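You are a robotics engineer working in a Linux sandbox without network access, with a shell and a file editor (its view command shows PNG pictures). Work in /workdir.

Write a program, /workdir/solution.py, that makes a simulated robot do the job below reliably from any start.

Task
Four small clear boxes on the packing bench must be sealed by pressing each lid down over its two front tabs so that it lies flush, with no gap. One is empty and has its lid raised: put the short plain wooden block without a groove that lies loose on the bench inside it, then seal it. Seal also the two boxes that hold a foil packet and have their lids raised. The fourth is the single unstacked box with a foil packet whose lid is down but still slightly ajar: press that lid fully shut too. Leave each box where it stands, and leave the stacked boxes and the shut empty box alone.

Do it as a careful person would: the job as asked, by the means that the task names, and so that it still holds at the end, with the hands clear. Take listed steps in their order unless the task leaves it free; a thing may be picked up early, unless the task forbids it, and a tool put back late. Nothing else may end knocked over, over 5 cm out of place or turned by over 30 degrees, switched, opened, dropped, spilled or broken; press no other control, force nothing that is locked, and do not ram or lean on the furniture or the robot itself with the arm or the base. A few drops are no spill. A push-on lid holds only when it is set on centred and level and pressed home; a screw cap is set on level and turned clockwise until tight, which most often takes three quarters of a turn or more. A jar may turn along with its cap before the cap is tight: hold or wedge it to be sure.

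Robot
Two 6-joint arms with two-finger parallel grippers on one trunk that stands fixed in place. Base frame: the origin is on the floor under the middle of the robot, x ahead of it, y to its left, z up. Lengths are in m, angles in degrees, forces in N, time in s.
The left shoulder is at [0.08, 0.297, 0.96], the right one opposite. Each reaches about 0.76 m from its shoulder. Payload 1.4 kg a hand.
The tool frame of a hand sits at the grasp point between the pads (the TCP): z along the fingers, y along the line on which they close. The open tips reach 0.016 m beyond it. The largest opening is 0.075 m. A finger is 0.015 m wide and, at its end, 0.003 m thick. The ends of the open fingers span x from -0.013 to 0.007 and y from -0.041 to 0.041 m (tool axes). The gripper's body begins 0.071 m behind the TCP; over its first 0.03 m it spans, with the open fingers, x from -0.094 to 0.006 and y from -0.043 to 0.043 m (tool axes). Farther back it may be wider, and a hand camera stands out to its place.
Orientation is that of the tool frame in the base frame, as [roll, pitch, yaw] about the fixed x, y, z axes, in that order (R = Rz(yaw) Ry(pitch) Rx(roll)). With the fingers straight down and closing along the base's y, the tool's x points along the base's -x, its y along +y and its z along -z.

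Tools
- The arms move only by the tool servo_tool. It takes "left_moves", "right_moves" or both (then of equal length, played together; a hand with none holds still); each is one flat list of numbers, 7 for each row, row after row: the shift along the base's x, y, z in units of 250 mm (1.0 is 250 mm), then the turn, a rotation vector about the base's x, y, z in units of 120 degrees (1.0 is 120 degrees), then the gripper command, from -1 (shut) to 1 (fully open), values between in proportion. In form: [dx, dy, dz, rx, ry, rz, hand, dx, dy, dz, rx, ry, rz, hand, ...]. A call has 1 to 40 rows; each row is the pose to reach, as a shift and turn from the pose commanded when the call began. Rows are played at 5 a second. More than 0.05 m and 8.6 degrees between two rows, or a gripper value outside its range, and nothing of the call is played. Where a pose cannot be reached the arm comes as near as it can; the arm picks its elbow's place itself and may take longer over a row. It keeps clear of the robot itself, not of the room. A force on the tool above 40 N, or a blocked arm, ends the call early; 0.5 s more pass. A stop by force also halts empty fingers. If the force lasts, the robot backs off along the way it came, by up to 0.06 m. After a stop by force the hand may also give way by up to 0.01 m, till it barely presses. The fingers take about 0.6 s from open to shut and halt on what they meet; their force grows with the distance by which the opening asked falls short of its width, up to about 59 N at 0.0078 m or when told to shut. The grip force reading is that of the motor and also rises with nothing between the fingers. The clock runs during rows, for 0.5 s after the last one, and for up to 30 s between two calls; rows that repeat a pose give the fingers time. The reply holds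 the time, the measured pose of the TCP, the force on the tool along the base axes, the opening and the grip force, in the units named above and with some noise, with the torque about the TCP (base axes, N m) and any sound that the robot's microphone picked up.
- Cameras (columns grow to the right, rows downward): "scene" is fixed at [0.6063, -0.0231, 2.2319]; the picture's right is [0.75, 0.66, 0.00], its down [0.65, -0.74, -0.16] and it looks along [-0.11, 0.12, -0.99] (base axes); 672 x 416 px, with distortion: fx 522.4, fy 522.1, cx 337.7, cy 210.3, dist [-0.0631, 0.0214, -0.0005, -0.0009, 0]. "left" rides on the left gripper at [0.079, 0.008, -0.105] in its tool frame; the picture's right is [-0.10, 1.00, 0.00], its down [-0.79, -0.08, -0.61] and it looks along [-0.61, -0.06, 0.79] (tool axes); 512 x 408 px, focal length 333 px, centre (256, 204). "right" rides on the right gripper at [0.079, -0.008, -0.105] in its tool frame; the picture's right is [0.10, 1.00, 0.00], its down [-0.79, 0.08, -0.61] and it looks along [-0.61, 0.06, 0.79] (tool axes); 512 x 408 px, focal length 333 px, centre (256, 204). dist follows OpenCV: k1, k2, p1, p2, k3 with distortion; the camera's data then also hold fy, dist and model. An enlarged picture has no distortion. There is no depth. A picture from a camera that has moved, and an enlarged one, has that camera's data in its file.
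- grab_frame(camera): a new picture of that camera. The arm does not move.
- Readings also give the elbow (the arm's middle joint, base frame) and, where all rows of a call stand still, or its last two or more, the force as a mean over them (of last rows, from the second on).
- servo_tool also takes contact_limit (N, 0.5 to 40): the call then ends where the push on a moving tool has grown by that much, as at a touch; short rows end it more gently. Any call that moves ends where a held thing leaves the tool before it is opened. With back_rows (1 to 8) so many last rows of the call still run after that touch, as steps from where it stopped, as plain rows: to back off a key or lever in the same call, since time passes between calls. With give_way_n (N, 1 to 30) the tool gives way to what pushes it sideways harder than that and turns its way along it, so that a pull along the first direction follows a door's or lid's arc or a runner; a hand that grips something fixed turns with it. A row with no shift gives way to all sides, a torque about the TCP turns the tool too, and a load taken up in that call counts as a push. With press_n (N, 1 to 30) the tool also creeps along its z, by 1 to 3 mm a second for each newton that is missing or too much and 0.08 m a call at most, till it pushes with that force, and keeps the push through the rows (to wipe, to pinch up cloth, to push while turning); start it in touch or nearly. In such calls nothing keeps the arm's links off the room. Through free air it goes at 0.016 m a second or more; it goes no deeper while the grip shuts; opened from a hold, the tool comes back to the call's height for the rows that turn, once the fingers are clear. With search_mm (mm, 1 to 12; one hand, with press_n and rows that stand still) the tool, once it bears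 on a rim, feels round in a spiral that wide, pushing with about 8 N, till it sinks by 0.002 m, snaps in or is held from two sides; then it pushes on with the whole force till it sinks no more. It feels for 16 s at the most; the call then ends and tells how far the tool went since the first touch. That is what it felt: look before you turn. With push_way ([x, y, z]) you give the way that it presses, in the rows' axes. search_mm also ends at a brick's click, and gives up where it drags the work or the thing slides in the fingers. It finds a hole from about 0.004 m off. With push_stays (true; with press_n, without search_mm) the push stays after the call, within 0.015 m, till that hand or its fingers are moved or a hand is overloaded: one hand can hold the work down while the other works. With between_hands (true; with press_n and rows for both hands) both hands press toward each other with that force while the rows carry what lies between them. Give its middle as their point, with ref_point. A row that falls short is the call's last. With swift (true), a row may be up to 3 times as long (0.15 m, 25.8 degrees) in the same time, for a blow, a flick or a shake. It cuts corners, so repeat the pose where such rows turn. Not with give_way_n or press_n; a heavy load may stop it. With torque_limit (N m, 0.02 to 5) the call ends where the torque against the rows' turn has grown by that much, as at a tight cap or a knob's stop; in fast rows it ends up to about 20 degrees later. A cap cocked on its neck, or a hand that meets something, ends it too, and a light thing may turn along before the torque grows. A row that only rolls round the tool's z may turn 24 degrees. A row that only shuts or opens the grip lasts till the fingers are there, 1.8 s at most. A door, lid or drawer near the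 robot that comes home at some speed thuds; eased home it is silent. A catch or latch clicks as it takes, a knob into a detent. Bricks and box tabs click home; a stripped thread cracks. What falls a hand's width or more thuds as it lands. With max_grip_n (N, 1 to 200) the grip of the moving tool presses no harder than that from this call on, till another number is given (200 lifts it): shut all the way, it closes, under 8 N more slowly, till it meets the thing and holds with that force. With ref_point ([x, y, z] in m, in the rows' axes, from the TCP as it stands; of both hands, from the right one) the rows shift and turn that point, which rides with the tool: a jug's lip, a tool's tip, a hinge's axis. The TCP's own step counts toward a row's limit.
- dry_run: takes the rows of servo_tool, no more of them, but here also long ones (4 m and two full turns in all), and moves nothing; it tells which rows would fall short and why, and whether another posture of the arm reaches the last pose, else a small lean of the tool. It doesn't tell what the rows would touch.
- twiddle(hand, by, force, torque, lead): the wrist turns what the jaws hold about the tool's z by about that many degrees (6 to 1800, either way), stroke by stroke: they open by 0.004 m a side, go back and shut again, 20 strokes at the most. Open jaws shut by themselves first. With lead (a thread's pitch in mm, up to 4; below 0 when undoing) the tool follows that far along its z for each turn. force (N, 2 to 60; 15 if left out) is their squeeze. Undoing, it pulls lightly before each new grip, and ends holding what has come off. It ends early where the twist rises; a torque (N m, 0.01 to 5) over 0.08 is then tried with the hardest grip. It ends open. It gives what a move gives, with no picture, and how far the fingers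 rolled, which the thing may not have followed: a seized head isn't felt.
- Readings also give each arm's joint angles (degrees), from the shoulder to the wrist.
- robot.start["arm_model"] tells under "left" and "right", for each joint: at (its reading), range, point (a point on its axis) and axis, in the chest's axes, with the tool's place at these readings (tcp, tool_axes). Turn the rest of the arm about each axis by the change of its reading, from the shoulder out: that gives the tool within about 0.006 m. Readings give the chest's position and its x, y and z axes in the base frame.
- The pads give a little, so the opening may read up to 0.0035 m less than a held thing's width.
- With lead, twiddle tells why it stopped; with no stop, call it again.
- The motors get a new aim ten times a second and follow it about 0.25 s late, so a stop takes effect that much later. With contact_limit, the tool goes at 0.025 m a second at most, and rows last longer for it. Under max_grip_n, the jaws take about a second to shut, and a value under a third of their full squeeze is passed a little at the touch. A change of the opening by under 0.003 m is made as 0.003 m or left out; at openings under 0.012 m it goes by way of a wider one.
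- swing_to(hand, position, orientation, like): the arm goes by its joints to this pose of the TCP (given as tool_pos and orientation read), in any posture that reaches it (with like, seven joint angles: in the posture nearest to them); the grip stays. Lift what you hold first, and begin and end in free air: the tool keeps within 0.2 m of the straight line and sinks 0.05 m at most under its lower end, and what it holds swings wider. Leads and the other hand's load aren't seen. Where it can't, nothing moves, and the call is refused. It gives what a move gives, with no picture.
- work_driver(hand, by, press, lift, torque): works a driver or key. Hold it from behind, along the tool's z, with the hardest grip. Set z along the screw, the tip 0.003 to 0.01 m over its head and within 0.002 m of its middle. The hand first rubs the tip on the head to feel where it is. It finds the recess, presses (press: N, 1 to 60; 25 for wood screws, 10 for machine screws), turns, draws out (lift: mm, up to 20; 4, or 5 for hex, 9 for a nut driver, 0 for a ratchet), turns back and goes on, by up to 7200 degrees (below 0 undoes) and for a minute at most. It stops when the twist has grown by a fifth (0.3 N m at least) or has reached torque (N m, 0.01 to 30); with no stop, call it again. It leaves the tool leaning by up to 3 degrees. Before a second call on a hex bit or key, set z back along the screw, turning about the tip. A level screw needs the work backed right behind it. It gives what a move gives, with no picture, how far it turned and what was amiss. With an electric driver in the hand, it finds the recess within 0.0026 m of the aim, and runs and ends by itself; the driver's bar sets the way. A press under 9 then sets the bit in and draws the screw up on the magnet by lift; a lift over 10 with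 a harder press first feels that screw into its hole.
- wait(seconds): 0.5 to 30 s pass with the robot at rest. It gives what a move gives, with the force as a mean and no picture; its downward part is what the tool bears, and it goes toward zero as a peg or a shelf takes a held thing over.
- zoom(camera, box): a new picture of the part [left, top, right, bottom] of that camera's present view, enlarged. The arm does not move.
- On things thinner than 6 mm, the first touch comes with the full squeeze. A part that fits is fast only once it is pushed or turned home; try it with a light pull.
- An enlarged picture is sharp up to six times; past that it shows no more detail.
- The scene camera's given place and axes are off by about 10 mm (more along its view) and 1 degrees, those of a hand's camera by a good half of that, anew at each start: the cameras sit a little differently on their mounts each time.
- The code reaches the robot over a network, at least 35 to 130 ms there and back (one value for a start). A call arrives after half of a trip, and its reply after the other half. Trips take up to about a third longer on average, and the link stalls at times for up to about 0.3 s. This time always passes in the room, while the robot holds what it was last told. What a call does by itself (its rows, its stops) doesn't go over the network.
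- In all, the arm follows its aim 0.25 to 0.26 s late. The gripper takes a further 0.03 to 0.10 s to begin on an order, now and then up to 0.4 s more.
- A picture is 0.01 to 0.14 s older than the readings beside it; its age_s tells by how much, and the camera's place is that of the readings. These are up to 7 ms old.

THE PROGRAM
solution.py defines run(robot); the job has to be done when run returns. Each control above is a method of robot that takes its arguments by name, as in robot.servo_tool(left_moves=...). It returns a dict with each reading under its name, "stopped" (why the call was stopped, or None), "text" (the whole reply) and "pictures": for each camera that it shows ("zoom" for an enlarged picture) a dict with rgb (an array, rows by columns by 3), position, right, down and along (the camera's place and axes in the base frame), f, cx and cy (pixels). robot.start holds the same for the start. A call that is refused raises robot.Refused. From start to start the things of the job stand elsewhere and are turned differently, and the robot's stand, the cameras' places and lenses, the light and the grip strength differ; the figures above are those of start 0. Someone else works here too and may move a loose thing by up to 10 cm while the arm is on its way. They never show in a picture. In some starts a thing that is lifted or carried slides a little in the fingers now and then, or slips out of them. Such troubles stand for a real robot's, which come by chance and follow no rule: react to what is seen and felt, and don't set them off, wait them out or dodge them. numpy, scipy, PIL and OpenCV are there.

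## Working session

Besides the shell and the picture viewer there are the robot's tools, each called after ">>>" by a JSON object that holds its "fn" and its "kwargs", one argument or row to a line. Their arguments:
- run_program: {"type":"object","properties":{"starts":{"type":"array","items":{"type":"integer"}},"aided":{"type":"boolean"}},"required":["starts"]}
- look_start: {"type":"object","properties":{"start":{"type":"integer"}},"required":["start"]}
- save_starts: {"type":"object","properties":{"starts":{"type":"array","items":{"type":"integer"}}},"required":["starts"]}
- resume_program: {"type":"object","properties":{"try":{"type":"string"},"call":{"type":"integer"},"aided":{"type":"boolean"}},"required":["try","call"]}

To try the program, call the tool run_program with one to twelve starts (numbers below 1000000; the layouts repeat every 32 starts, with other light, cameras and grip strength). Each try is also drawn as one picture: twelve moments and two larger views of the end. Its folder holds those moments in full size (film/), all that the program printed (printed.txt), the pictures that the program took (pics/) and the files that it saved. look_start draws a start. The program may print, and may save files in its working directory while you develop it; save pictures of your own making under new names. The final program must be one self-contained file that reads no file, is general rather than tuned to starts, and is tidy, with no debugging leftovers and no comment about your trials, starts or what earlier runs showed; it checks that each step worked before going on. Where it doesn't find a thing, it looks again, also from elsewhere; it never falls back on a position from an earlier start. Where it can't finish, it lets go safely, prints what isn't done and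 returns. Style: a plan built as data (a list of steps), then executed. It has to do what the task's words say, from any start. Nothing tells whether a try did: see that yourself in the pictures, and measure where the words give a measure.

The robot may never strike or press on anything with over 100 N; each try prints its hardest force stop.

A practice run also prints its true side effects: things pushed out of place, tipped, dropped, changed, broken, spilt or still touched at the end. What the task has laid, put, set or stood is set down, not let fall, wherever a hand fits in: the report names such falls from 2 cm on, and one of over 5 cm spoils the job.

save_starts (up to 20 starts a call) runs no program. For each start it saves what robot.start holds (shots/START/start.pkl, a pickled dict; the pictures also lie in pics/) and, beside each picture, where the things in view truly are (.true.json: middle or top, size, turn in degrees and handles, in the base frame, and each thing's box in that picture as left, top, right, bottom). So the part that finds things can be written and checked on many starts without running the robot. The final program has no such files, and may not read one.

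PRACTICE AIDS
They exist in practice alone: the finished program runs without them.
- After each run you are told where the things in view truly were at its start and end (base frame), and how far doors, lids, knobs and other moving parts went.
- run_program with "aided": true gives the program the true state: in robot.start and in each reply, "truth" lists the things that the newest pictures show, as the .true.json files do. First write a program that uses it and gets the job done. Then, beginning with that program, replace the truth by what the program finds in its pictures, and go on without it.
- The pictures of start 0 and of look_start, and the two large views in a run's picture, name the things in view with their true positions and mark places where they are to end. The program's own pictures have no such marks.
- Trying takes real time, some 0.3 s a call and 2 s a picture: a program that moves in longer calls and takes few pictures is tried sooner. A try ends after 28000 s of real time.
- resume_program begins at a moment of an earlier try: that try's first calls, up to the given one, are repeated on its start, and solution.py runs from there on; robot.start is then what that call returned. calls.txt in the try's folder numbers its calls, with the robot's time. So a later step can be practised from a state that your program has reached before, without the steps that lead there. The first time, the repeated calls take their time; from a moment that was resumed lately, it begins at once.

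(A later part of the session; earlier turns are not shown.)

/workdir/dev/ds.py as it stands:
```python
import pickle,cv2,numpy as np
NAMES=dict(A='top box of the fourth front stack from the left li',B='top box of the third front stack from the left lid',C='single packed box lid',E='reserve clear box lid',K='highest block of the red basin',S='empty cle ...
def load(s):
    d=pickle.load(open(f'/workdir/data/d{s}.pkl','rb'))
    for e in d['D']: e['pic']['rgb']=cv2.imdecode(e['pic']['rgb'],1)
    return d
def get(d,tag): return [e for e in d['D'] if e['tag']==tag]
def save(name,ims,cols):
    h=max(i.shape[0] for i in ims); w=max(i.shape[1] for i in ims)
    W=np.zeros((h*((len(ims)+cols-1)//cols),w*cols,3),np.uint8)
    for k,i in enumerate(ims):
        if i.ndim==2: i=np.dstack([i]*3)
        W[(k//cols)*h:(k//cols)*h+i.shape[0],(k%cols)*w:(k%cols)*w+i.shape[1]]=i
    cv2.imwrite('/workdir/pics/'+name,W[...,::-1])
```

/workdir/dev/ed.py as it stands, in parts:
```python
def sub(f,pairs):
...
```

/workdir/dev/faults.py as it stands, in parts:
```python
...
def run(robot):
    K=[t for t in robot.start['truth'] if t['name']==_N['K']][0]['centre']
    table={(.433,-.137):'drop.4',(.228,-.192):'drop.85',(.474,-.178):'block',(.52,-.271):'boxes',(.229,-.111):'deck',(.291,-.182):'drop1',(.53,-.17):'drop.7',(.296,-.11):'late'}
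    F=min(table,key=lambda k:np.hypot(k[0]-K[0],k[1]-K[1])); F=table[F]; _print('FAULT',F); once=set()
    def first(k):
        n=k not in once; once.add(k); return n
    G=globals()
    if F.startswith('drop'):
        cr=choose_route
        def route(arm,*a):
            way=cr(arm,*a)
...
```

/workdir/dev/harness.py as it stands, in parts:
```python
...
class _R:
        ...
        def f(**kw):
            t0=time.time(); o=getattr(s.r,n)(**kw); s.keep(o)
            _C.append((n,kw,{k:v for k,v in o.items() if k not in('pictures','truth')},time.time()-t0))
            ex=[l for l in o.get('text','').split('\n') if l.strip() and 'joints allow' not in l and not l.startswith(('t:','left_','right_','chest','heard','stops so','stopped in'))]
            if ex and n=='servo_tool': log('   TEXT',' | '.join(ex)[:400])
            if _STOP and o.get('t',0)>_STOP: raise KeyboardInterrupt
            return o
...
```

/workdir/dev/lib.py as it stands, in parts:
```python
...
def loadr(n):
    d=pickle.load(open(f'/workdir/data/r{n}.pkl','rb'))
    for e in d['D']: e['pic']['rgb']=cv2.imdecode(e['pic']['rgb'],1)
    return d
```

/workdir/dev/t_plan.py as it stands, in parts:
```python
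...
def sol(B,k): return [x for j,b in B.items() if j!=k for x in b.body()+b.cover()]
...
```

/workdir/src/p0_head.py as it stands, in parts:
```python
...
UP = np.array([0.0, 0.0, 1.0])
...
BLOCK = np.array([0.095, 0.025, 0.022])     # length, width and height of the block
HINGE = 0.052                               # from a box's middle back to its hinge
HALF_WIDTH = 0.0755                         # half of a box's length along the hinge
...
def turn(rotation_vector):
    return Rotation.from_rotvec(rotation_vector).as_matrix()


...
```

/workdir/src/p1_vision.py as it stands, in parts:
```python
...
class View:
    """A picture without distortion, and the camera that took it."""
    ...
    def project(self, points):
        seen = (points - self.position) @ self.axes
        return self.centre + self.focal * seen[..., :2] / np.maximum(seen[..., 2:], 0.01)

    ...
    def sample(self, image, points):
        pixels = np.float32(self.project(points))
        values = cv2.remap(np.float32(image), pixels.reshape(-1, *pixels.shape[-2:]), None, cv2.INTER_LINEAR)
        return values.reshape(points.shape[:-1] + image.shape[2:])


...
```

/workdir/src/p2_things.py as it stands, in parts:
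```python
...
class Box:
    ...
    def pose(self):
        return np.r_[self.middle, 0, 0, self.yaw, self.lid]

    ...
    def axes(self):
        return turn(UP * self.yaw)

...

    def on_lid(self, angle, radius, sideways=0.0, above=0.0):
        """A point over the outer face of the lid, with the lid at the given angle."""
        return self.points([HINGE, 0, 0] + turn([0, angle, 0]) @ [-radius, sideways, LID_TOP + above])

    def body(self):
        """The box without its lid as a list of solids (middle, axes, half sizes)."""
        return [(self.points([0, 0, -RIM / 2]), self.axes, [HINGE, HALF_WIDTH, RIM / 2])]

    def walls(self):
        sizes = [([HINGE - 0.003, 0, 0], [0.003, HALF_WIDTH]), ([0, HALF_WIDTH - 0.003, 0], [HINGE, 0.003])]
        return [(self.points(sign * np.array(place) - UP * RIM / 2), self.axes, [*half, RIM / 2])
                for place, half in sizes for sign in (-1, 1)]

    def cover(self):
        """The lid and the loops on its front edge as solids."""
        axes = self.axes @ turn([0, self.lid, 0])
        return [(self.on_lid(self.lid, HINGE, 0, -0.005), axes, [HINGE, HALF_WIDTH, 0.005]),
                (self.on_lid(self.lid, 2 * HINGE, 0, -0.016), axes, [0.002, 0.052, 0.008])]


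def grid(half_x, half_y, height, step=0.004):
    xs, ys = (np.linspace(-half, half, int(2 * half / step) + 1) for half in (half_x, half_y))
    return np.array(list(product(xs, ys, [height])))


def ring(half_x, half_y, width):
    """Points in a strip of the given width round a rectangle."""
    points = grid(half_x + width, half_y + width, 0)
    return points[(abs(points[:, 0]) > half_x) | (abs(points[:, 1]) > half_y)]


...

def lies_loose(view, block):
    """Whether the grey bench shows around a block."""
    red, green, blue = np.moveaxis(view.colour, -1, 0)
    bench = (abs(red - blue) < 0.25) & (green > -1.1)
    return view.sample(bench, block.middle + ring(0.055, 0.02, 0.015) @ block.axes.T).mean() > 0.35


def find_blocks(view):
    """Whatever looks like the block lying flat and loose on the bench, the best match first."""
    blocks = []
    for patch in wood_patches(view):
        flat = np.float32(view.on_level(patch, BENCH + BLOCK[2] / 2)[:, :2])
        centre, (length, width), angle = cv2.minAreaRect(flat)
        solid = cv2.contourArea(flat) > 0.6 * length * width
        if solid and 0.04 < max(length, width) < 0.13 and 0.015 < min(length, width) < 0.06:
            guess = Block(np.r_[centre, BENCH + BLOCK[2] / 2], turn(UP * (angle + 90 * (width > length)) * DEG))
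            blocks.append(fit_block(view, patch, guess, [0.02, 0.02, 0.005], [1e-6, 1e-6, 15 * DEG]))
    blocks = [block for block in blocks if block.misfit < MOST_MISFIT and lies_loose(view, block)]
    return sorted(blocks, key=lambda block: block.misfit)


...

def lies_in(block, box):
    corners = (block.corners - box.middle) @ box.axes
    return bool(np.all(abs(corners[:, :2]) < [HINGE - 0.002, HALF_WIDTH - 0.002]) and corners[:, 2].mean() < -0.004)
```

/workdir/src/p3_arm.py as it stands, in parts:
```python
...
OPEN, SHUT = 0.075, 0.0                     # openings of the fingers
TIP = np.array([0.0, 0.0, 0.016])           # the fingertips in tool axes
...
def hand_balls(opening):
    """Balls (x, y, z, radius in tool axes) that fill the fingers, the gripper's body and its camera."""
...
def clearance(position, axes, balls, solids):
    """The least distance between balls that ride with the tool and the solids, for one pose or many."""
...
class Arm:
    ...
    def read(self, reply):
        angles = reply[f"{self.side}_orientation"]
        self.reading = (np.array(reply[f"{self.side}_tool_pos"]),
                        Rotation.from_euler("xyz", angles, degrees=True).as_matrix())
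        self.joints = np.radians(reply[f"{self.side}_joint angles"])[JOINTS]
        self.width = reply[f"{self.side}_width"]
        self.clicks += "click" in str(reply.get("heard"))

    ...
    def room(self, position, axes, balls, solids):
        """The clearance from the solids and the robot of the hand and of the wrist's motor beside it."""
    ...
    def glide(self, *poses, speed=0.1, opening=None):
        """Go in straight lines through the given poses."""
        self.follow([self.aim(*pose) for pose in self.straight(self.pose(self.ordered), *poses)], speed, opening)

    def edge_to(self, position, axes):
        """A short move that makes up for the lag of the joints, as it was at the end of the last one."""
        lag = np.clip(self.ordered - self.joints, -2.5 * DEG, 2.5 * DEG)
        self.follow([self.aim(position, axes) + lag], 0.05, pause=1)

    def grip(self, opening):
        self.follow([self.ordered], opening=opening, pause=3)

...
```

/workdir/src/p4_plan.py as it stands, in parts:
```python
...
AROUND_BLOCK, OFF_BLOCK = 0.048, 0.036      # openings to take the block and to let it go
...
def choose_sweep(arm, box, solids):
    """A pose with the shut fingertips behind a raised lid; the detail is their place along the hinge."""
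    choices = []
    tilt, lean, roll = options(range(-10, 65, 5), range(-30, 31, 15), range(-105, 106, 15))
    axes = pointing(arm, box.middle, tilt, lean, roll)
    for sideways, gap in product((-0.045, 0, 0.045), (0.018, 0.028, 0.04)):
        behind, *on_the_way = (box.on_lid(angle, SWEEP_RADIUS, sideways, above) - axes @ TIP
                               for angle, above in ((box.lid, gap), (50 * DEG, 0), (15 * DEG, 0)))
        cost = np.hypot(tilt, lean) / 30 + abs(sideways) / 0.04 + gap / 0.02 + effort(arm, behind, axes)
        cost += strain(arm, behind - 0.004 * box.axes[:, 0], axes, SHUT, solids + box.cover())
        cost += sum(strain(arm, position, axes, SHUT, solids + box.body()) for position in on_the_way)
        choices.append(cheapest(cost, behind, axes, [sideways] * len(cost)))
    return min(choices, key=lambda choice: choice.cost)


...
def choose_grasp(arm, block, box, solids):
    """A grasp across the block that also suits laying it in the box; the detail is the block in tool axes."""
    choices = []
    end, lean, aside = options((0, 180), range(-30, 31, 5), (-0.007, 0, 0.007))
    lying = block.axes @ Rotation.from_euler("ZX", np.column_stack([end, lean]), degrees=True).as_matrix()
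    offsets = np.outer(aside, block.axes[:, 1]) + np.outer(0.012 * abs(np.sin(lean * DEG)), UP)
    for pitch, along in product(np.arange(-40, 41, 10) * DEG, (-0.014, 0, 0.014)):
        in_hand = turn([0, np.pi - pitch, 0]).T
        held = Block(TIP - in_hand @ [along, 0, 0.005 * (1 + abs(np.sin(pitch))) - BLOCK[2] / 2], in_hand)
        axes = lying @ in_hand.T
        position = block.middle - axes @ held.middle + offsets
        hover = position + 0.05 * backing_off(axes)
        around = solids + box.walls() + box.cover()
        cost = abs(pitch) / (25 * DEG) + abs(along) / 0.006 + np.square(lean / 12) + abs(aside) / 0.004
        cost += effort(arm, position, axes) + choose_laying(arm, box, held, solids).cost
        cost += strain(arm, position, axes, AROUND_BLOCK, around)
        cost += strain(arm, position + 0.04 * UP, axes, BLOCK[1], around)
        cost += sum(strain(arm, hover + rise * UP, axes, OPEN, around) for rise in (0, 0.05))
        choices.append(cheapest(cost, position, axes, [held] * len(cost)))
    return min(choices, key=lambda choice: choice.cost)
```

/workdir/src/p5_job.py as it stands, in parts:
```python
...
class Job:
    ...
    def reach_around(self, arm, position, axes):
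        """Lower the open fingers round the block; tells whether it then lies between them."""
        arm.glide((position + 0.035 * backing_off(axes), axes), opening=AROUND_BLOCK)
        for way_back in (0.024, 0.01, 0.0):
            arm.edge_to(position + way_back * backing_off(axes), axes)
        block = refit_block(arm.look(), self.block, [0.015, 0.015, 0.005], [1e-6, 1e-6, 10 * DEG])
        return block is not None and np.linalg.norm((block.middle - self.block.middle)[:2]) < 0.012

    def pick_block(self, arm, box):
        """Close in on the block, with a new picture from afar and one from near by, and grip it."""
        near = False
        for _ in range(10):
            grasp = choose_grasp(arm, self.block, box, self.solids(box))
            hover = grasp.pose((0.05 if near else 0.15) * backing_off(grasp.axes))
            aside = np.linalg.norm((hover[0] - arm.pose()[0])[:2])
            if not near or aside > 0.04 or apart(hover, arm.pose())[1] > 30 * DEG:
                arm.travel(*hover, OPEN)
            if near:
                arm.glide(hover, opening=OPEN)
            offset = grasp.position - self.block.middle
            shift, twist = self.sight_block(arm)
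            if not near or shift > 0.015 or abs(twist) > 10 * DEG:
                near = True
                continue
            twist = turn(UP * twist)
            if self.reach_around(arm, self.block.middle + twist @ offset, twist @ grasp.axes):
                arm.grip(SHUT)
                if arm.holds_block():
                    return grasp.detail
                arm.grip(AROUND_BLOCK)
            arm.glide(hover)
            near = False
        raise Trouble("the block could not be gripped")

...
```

View /workdir/runs/023_start38/film.png

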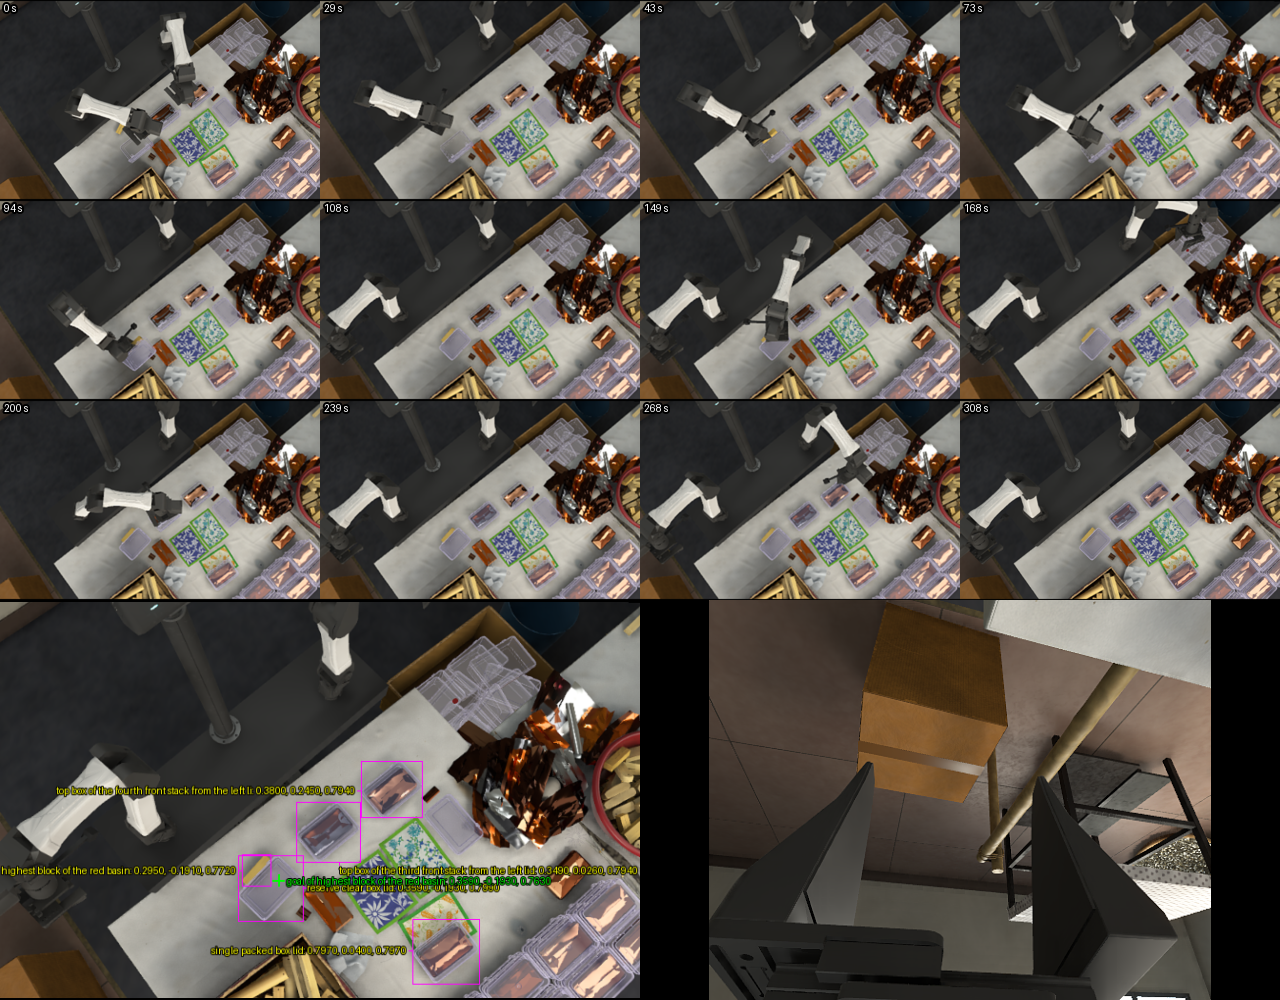

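```bash
cd /workdir && grep -h " held " runs/0[12]*/log.txt | awk '{print $NF}' | sort | uniq -c; grep -h "blocks \[.*), (" runs/0[12]*/log.txt | cut -c1-150; cat > dev/t_fb.py <<'E'
exec(open('/workdir/dev/lib.py').read())
d=loadr('023_38'); ims=[]
for e in [e for e in d['D'] if e['tag']=='top'][:3]:
    v=View(e['pic']); 
    for b in find_blocks(v):
        c=v.project(b.middle).astype(int); im=cv2.getRectSubPix(v.rgb,(200,200),(int(c[0]),int(c[1]))); ims.append(cv2.resize(im,None,fx=1.5,fy=1.5))
        col=v.sample(v.colour,b.middle+grid(.035,.007,.011)@b.axes.T); print(b.middle,b.misfit,np.median(col,0),col.std(0))
cv2.imwrite('/tmp/fb.png',np.hstack(ims)[...,::-1])
E
python dev/t_fb.py; cat dev/t_blk2.py; ls data/r006 | head -3; ls shots | wc -l
```

```text
      2 0.0213
      1 0.0215
      2 0.0239
      6 0.024
     44 0.0241
     33 0.0242
     14 0.0243
     13 0.0244
      3 0.0245
      1 0.0259
      1 0.0269
      1 0.027
 10.5 blocks [([4, -14, -1], 0.4, 0.6), ([674, 991, 4], -68.7, 4.5)]
 10.5 blocks [([4, -14, -1], 0.4, 0.6), ([674, 991, 4], -68.7, 4.6)]
 22.2 blocks [([580, 318, -7], 13.2, 8.2), ([2, 15, -8], 1.1, 1.0)]
 21.8 blocks [([578, 319, -7], 12.6, 7.8), ([1, 14, -8], 0.9, 1.0)]
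 10.5 blocks [([4, -14, -1], 0.4, 0.6), ([673, 991, 4], -68.8, 4.8)]
 61.7 blocks [([171, 68, -15], -82.4, 4.3), ([10, -7, -7], 1.3, 0.6)]
 10.4 blocks [([-9, -41, -3], -1.0, 0.6), ([535, 875, -3], 17.8, 9.9)]
 28.4 blocks [([-73, 311, -10], 32.2, 10.9), ([8, 22, -2], 1.5, 0.2)]
 36.7 blocks [([-82, 185, -6], 75.0, 1.8), ([6, 24, -17], 1.8, 2.7)]
 91.7 blocks [([-62, 193, -7], 46.3, 2.3), ([6, 24, -17], 2.6, 2.9)]
113.7 blocks [([-73, 316, -9], 33.1, 9.4), ([8, 24, -2], 1.8, 0.2)]
121.6 blocks [([-64, 198, -7], 46.4, 3.0), ([5, 25, -17], 2.3, 2.8)]
135.6 blocks [([-79, 181, -2], 72.7, 3.1), ([6, 24, -16], 3.2, 3.5)]
158.7 blocks [([-82, 242, -10], 55.2, 6.2), ([7, 22, -1], 1.3, 0.2)]
164.0 blocks [([-62, 191, -8], 45.6, 1.5), ([7, 24, -16], 2.7, 3.5)]
177.8 blocks [([-62, 194, -7], 46.1, 1.4), ([7, 23, -16], 2.4, 3.1)]
200.0 blocks [([-75, 312, -10], 37.0, 8.2), ([9, 23, -3], 1.5, 0.3)]
208.1 blocks [([-61, 195, -7], 43.0, 1.5), ([7, 24, -17], 2.1, 2.5)]
222.0 blocks [([-63, 198, -9], 45.3, 1.4), ([5, 24, -17], 2.4, 2.9)]
231.0 blocks [([-81, 239, -10], 55.0, 2.7), ([7, 22, -1], 1.2, 0.2)]
235.9 blocks [([-79, 179, 0], 70.2, 1.7), ([6, 24, -17], 1.9, 2.5)]
249.3 blocks [([-93, 241, 3], 56.1, 3.7), ([-83, 177, -6], 77.7, 2.4), ([6, 24, -16], 3.0, 3.6)]
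258.2 blocks [([-82, 235, -6], 55.1, 2.7), ([7, 21, -1], 1.2, 0.2)]
263.4 blocks [([-62, 197, -9], 45.6, 1.3), ([6, 24, -17], 2.2, 2.9)]
285.3 blocks [([-72, 314, -9], 33.3, 9.0), ([9, 23, -3], 1.4, 0.3)]
293.6 blocks [([-65, 196, -9], 47.5, 2.0), ([6, 24, -16], 2.9, 3.5)]
307.2 blocks [([-60, 198, -8], 42.3, 1.3), ([6, 24, -17], 2.2, 2.7)]
321.1 blocks [([-63, 197, -9], 44.1, 1.4), ([5, 22, -3], 0.3, 0.6)]
 10.3 blocks [([3, 6, 0], 2.2, 0.5), ([833, 685, -1], 16.4, 3.7)]
 10.4 blocks [([23, -23, -3], 1.1, 1.1), ([623, 974, 4], -47.3, 9.1)]
 10.4 blocks [([23, -22, -3], 1.0, 1.1), ([545, 1015, 1], 47.0, 2.1), ([620, 974, 4], -47.3, 9.4)]
 71.3 blocks [([148, -347, -15], 47.0, 14.1), ([897, -310, 1], -49.4, 4.5)]
 99.4 blocks [([316, -37, -17], 47.0, 11.0), ([317, -111, -17], 47.0, 10.5), ([317, 59, -14], 46.1, 3.2), ([575, -349, -14], 15.0, 8.4)]
  9.9 blocks [([-203, -592, 0], -79.8, 2.8), ([-9, 9, -3], 1.8, 1.0)]
 61.2 blocks [([146, 116, -18], 70.5, 6.6), ([9, -13, -8], 0.5, 1.0)]
 10.3 blocks [([-10, -4, -3], -1.3, 0.4), ([167, -673, 2], -86.8, 1.2)]
 57.6 blocks [([-10, -5, -3], -0.6, 0.4), ([165, -676, 2], -86.1, 1.3)]
  7.9 blocks [([9, 2, -3], -0.3, 1.1), ([602, -262, 2], -13.2, 4.5)]
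 60.3 blocks [([106, -763, 0], -40.7, 6.3), ([351, -317, -15], -9.0, 18.8)]
 10.3 blocks [([-16, -13, 1], 0.8, 0.1), ([-97, 712, -1], -24.4, 1.7)]
 32.0 blocks [([424, 22, 770], 83.7, 0.1), ([233, 141, 773], -55.1, 0.3)]
 54.1 blocks [([3, -29, -1], -0.8, 0.5), ([-106, 614, 0], -8.5, 0.7)]
[ 0.235 -0.212  0.773] 0.00026642948869855015 [ 0.163  0.012 -0.537] [0.012 0.013 0.022]
[ 0.299 -0.22   0.771] 0.00045286102761299684 [ 0.15   0.01  -0.502] [0.013 0.013 0.019]
[0.19  0.423 0.772] 0.0006653674690076008 [-0.952 -1.171 -1.621] [0.199 0.211 0.249]
exec(open('/workdir/dev/lib.py').read())
good=[];bad=[]
for f in sorted(glob.glob('/workdir/data/r0*_*.pkl')):
    n=f.split('/r')[-1][:-4]
    if sys.argv[1:] and n[:3] not in sys.argv[1:]: continue
    d=loadr(n); first=True
    for e in d['D']:
        if e['tag'] in('blocks','top') and e.get('true'):
            v=View(e['pic']); c=np.array(e['true']['centre']); hit=False
            for b in find_blocks(v):
                g=np.linalg.norm((b.middle-c)[:2]); hit|=g<.035
                (good if g<.035 else bad).append((round(float(b.misfit)*1000,1),n,e['tag'][0],int(g*1000),int(c[2]*1000)))
            if not hit and e['tag']=='top' and v.position[2]>2: print('miss',n,c)
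print(len(good),sorted(good)[-12:]); print(len(bad),sorted(bad)[:30])
000_left.json
000_left.png
000_right.json
32
```

View /tmp/fb.png

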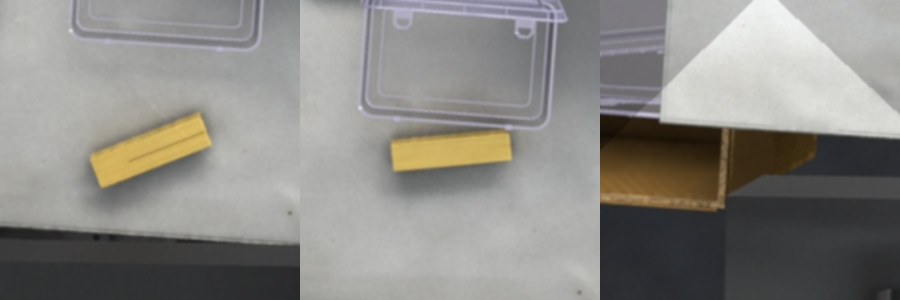

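```bash
cd /workdir && cat > dev/t_blk3.py <<'E'
exec(open('/workdir/dev/lib.py').read())
from multiprocessing import Pool
def one(f):
    n=f.split('/r')[-1][:-4]; out=[]
    d=loadr(n)
    for e in d['D']:
        if e['tag'] in('blocks','top') and e.get('true'):
            v=View(e['pic']); c=np.array(e['true']['centre'])
            for b in find_blocks(v):
                g=np.linalg.norm((b.middle-c)[:2])
                col=v.sample(v.colour,b.middle+grid(.04,.008,.011)@b.axes.T)
                out.append((g<.06,round(float(np.median(col[:,1])),2),round(float(np.percentile(col[:,1],75)),2),round(float(b.misfit)*1000,1),n,e['tag'][0],int(g*1000)))
    return out
R=sum(Pool(2).map(one,sorted(glob.glob('/workdir/data/r0*_*.pkl'))),[])
print(sum(r[0] for r in R),[r[1:] for r in sorted(r for r in R if r[0])[:12]]); print([r[1:] for r in sorted(r for r in R if not r[0])])
E
python dev/t_blk3.py; grep "w 0.0259\|w 0.021" runs/0*/log.txt | cut -c1-150
```

```text
244 [(-0.6, -0.32, 0.1, '014_25', 'b', 12), (-0.5, -0.14, 0.6, '014_3', 'b', 21), (-0.49, -0.13, 0.5, '014_3', 'b', 21), (-0.48, -0.16, 0.6, '014_3', 'b', 21), (-0.45, -0.11, 0.5, '014_3', 'b', 21), (-0.44, -0.08, 0.5, '014_3', 'b', 21), (-0.44, -0.08, 0.5, '014_3', 'b', 21), (-0.43, -0.08, 0.5, '014_3', 'b', 21), (-0.43, -0.08, 0.5, '014_3', 'b', 21), (-0.43, -0.07, 0.5, '014_3', 'b', 21), (-0.43, -0.06, 0.5, '014_3', 'b', 21), (-0.42, -0.36, 0.0, '012_4', 'b', 23)]
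[(-1.35, -1.32, 0.4, '023_38', 't', 621), (-1.26, -1.19, 0.6, '014_3', 'b', 295), (-1.25, -1.19, 0.5, '014_3', 'b', 295), (-1.25, -1.18, 0.5, '014_3', 'b', 295), (-1.2, -1.17, 0.7, '014_3', 'b', 284), (-1.17, -1.15, 0.7, '023_38', 't', 622), (-1.17, -1.14, 0.7, '023_38', 't', 622), (-0.86, -0.75, 1.7, '020_49', 't', 718), (-0.35, 0.0, 1.2, '016_31', 't', 629), (0.36, 0.37, 1.3, '014_22', 'b', 167)]
runs/017_start118/log.txt: 37.9 held [22 -1 11] change [ 4 -1  1] [-0.   3.7 -0. ] misfit 0.8 w 0.0259
runs/023_start50/log.txt: 90.1 held [ 0  1 16] change [-1  1  5] [ 0.  -1.8 -0. ] misfit 0.3 w 0.0215
runs/023_start50/log.txt: 92.9 held [-1  1 19] change [-1  0  2] [-0.   1.3  0. ] misfit 0.3 w 0.0213
runs/023_start50/log.txt: 94.7 held [-1  1 19] change [0 0 0] [-0.  -0.4 -0. ] misfit 0.3 w 0.0213
```

```bash
cd /workdir && grep "held" runs/017_start118/log.txt; cat dev/t_plan.py; cat dev/t_mc.py
```

```text
 37.9 held [22 -1 11] change [ 4 -1  1] [-0.   3.7 -0. ] misfit 0.8 w 0.0259
 39.2 held [11 -1 16] change [-11   0   4] [-0.   3.2 -0. ] misfit 0.6 w 0.0239
 42.2 held [10 -1 19] change [0 0 3] [ 0.   1.3 -0. ] misfit 0.6 w 0.0239
import sys,time,os; sys.path.insert(0,'/workdir/dev'); sys.path.insert(0,'/workdir'); os.chdir('/workdir')
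from lib import *
from tab2 import things
from t_fit import Stub
def world(s):
    d=dict(TT=things(s)); B={}
    for k in 'EABC': x=true_x(d,k); B[k]=Box(x[:3],x[5],x[6])
    t=d['TT'][NAMES['K']]; return B,Block(np.array(t['centre']),turn(UP*t['yaw']*DEG))
def sol(B,k): return [x for j,b in B.items() if j!=k for x in b.body()+b.cover()]
def tl(c): return np.arccos(-c.axes[2,2].clip(-1,1))/DEG
def plan(s,shift=None,yaw=0):
    r=Stub(s); arms=[Arm(r,k) for k in ('left','right')]; B,K=world(s); t=time.time(); E=B['E']
    if shift is not None: K=Block(K.middle+shift,turn(UP*yaw)@K.axes)
    a,g=min(((a,choose_grasp(a,K,E,sol(B,'E'))) for a in arms),key=lambda x:x[1].cost)
    if g.cost>=IMPOSSIBLE: return '%2d IMPOSSIBLE'%s,arms,B
    a.joints=a.solve(g.position,g.axes); a.reading=a.pose(); l=choose_laying(a,E,g.detail,sol(B,'E'))
    rt=choose_route(a,E,g.detail,g.pose(),l.pose(),sol(B,'E')); P,R=map(np.array,zip(*rt)); lids=sol(B,'E')+E.cover()
    lift=rt[0][0][2]-carrying(g.detail,*rt[0])[0][2]; loc=K.axes.T@g.axes[:,2]; al=(g.position+g.axes@TIP-K.middle)@K.axes[:,0]
    o='%2d %s gr c%.1f p%.0f l%.0f a%.0f g%.0f | rt n%d lift%.0f ah%.0f g%.0f m%.0f turn%.0f | lay c%.1f t%.0f g%.0f'%(s,a.side[0],g.cost,np.arcsin(g.detail.axes[2,0])/DEG,abs(np.arcsin(loc[1]))/DEG,abs(al)*1000,1000*a.room(g.position,g.axes,hand_balls(AROUND_BLOCK),sol(B,'')),len(rt),lift*1000,1000*np.linalg.norm((rt[-1][0]-l.position)[:2]),1000*a.room(P,R,hand_balls(.025),lids).min(),a.margin(P,R).min()/DEG,apart(g.pose(),l.pose())[1]/DEG,l.cost,tl(l),1000*a.room(l.position,l.axes,hand_balls(OFF_BLOCK),sol(B,'E')+E.walls()+E.cover()))
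    S=dict(deck=[],Ew=E.walls(),El=E.cover(),Bb=B['B'].body(),Bl=B['B'].cover()); W=lambda p,R,op,no='':min((k for k in S if k!=no),key=lambda k:np.min(a.room(p,R,hand_balls(op),S[k])))
    o+=' '+' '.join([W(g.position,g.axes,AROUND_BLOCK),W(P,R,.025,'Ew'),W(l.position,l.axes,OFF_BLOCK)])
    return o,arms,B
if __name__=='__main__':
  for s in range(32):
    o,arms,B=plan(s)
    for k in 'EABC'*(len(sys.argv)>1):
        o+=' |'+k
        if k!='C':
            a,c=min(((a,choose_sweep(a,B[k],sol(B,k))) for a in arms),key=lambda x:x[1].cost); o+=' %s c%.0f t%.0f'%(a.side[0],c.cost,tl(c)); B[k].lid=3.8*DEG
        a,c=min(((a,choose_press(a,B[k],.074,sol(B,k))) for a in arms),key=lambda x:x[1].cost); o+=' p%s%.0f'%(a.side[0],tl(c))
    print(o,flush=True)
import sys; seed=int(sys.argv[1]); sys.argv=['x']
exec(open('/workdir/dev/t_plan.py').read().split("if __name__")[0])
rng=np.random.default_rng(seed); n=0; bad=0
while n<45:
    s=int(rng.integers(32)); B,K=world(s); sh=heading(rng.uniform(0,7))*rng.uniform(.04,.1); yaw=rng.uniform(-.5,.5)
    k=Block(K.middle+sh,turn(UP*yaw)@K.axes); E=B['E']; loc=(k.corners-E.middle)@E.axes
    if loc[:,0].min()<-.22: continue
    if clearance(k.middle,k.axes,np.array([[x,0,0,.0125] for x in np.linspace(-.04,.04,9)]),[x for b in B.values() for x in b.body()])<.008: continue
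    n+=1; o=plan(s,sh,yaw)[0]
    if 'IMP' in o or float(o.split(' c')[1].split()[0])>6: bad+=1; print(k.middle[:2],'%4.0f'%(wrap(bearing(k.axes[:,0]),np.pi)/DEG),loc.mean(0)[:2],o,flush=True)
print(bad,n)
```

```bash
cd /workdir && python - <<'E'
exec(open('dev/ed.py').read())
sub('src/p2_things.py',[(('def lies_loose(view, block):','def find_blocks'),'''def lies_loose(view, block):
    """Whether a block is as bright as wood in the open and has the grey bench around it."""
    red, green, blue = np.moveaxis(view.colour, -1, 0)
    bench = (abs(red - blue) < 0.25) & (green > -1.1)
    face, around = (block.middle + points @ block.axes.T
                    for points in (grid(0.04, 0.008, BLOCK[2] / 2), ring(0.055, 0.02, 0.015)))
    return np.median(view.sample(green, face)) > -0.82 and view.sample(bench, around).mean() > 0.35


''')])
sub('src/p4_plan.py',[('around = solids + box.walls() + box.cover()','around = solids + box.body() + box.cover()')])
sub('src/p5_job.py',[('    def pick_block(self, arm, box):','''    def draw_away(self, arm, box, axes):
        """Set the shut fingertips on the block and slide it away from a box that it lies against."""
        local = (self.block.middle - box.middle) @ box.axes
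        side = np.argmax(abs(local[:2]) - [HINGE, HALF_WIDTH])
        away = box.axes[:, side] * np.sign(local[side])
        touch = self.block.middle + UP * BLOCK[2] / 2 - 0.003 * away - axes @ TIP
        arm.glide((touch + 0.03 * UP, axes), opening=SHUT)
        for height in (0.018, 0.006, -0.004):
            arm.edge_to(touch + height * UP, axes)
        arm.glide((touch - 0.012 * UP, axes), (touch - 0.012 * UP + 0.03 * away, axes), speed=0.04)
        arm.glide((arm.pose()[0] + 0.02 * UP, axes))

    def pick_block(self, arm, box):'''),
(('            twist = turn(UP * twist)','                arm.grip(SHUT)'),'''            position, axes = self.block.middle + turn(UP * twist) @ offset, turn(UP * twist) @ grasp.axes
            in_the_way = [other for other in self.boxes.values()
                          if clearance(position, axes, hand_balls(AROUND_BLOCK), other.body()) < 0.001]
            if in_the_way:
                self.draw_away(arm, in_the_way[0], axes)
            elif self.reach_around(arm, position, axes):
''')])
s=open('dev/t_plan.py').read()
s=s.replace("1000*a.room(g.position,g.axes,hand_balls(AROUND_BLOCK),sol(B,''))","1000*clearance(g.position,g.axes,hand_balls(AROUND_BLOCK),[x for b in B.values() for x in b.body()])")
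open('dev/t_plan.py','w').write(s)
E
python dev/t_plan.py
```

```text
 0 r gr c3.9 p-10 l0 a0 g82 | rt n18 lift0 ah30 g44 m7 turn35 | lay c2.5 t36 g9 Bb El Ew
 1 r gr c2.6 p0 l5 a0 g61 | rt n20 lift0 ah30 g53 m15 turn59 | lay c1.6 t35 g10 Ew El Ew
 2 r gr c2.2 p0 l5 a0 g51 | rt n14 lift0 ah30 g51 m5 turn46 | lay c1.1 t25 g10 Ew El Ew
 3 r gr c1.8 p0 l0 a0 g56 | rt n14 lift0 ah30 g51 m38 turn44 | lay c1.2 t25 g10 deck El Ew
 4 r gr c1.9 p0 l0 a0 g51 | rt n19 lift0 ah30 g51 m29 turn70 | lay c1.2 t25 g10 Ew El Ew
 5 r gr c2.2 p0 l0 a0 g47 | rt n9 lift0 ah30 g36 m27 turn31 | lay c1.1 t25 g10 deck deck Ew
 6 r gr c2.0 p0 l0 a0 g43 | rt n11 lift0 ah30 g38 m2 turn35 | lay c1.1 t25 g10 deck deck Ew
 7 r gr c2.2 p0 l5 a0 g25 | rt n12 lift0 ah80 g22 m18 turn42 | lay c1.2 t25 g10 deck deck Ew
 8 r gr c2.1 p0 l0 a0 g59 | rt n40 lift0 ah30 g51 m8 turn169 | lay c1.5 t25 g10 Ew El Ew
 9 r gr c1.8 p0 l0 a0 g88 | rt n13 lift0 ah30 g51 m42 turn48 | lay c1.1 t25 g10 deck El Ew
10 r gr c2.0 p0 l0 a0 g62 | rt n14 lift0 ah30 g51 m9 turn39 | lay c1.1 t25 g10 Ew El Ew
11 r gr c2.0 p0 l0 a0 g82 | rt n13 lift0 ah30 g51 m20 turn26 | lay c1.1 t25 g10 Ew El Ew
12 r gr c2.0 p0 l0 a0 g63 | rt n14 lift0 ah30 g39 m34 turn56 | lay c1.1 t25 g10 deck deck Ew
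13 r gr c2.1 p0 l5 a0 g46 | rt n14 lift0 ah30 g51 m1 turn53 | lay c1.1 t25 g10 Ew El Ew
14 r gr c2.2 p0 l0 a0 g59 | rt n10 lift0 ah30 g36 m47 turn31 | lay c1.1 t25 g10 deck deck Ew
15 r gr c2.1 p0 l0 a0 g46 | rt n17 lift0 ah30 g48 m7 turn36 | lay c1.2 t30 g12 Bb El Ew
16 r gr c2.1 p0 l0 a0 g22 | rt n10 lift0 ah30 g51 m35 turn26 | lay c1.0 t25 g10 Ew El Ew
17 r gr c2.4 p0 l5 a0 g24 | rt n13 lift0 ah30 g9 m1 turn43 | lay c1.3 t30 g12 deck deck Ew
18 r gr c2.1 p0 l0 a0 g35 | rt n13 lift0 ah30 g51 m6 turn25 | lay c1.0 t25 g10 Ew El Ew
19 r gr c2.2 p0 l5 a0 g13 | rt n11 lift0 ah30 g51 m28 turn32 | lay c1.1 t25 g10 Ew El Ew
20 r gr c2.7 p10 l0 a0 g72 | rt n23 lift0 ah30 g53 m3 turn94 | lay c1.7 t36 g10 Ew El Ew
21 r gr c2.6 p-10 l5 a0 g31 | rt n18 lift0 ah30 g39 m25 turn91 | lay c1.5 t27 g9 Bl Bl Ew
22 r gr c3.0 p-10 l5 a0 g30 | rt n11 lift0 ah30 g27 m30 turn54 | lay c1.5 t27 g9 El deck Ew
23 r gr c1.8 p0 l0 a0 g30 | rt n19 lift0 ah30 g48 m44 turn87 | lay c1.2 t25 g10 El El Ew
24 l gr c2.0 p0 l5 a0 g14 | rt n12 lift20 ah30 g37 m33 turn39 | lay c1.1 t25 g10 Bb deck Ew
25 l gr c1.8 p0 l0 a0 g33 | rt n23 lift0 ah30 g24 m26 turn94 | lay c1.3 t25 g10 deck deck Ew
26 r gr c2.0 p0 l0 a0 g97 | rt n13 lift0 ah30 g51 m27 turn27 | lay c1.1 t25 g10 Ew El Ew
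27 l gr c2.2 p10 l0 a0 g60 | rt n11 lift0 ah30 g40 m35 turn26 | lay c1.1 t27 g10 deck deck Ew
28 r gr c5.1 p20 l14 a0 g35 | rt n15 lift0 ah80 g16 m12 turn40 | lay c1.2 t32 g10 deck deck Ew
29 r gr c2.3 p0 l5 a0 g15 | rt n9 lift0 ah30 g21 m31 turn30 | lay c1.1 t25 g10 deck deck Ew
30 r gr c2.2 p0 l0 a0 g58 | rt n39 lift0 ah50 g68 m17 turn162 | lay c1.5 t30 g12 Bb El Ew
31 l gr c1.8 p0 l0 a0 g41 | rt n18 lift0 ah50 g19 m34 turn63 | lay c1.2 t25 g10 Bb deck Ew
```

```bash
cd /workdir && python - <<'E'
exec(open('dev/ed.py').read())
sub('src/p2_things.py',[(('def lies_in(block, box):',None),'''def lies_in(block, box):
    return box.surrounds(block.corners) and block.middle[2] < box.middle[2] - 0.004

'''),
('    def on_lid(self, angle','''    def surrounds(self, points):
        """Whether all the points lie within the rim, as seen from above."""
        return np.all(abs((points - self.middle) @ self.axes[:, :2]) < [HINGE - 0.002, HALF_WIDTH - 0.002])

    def on_lid(self, angle''')])
sub('src/p4_plan.py',[('        around = solids + box.body() + box.cover()\n',''),
('''    choices = []
    end, lean, aside =''','''    choices = []
    around = solids + box.cover() + (box.walls() if box.surrounds(block.middle) else box.body())
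    end, lean, aside =''')])
sub('src/p5_job.py',[('            if in_the_way:','            if in_the_way and not box.surrounds(self.block.middle):')])
s=open('dev/faults.py').read()
s=s.replace("(.296,-.11):'late'}","(.296,-.11):'late',(.231,-.183):'drop.85'}").replace("(.53,-.17):'drop.7'","(.53,-.17):'drop.8'").replace("(.433,-.137):'drop.4'","(.433,-.137):'drop.88'").replace("(.474,-.178):'block'","(.474,-.178):'drop.87'")
open('dev/faults.py','w').write(s)
E
cat src/p*.py dev/harness.py dev/faults.py > solution.py; python -c "import solution"; awk 'length>120' src/p*.py
```

```text
(no output)
```

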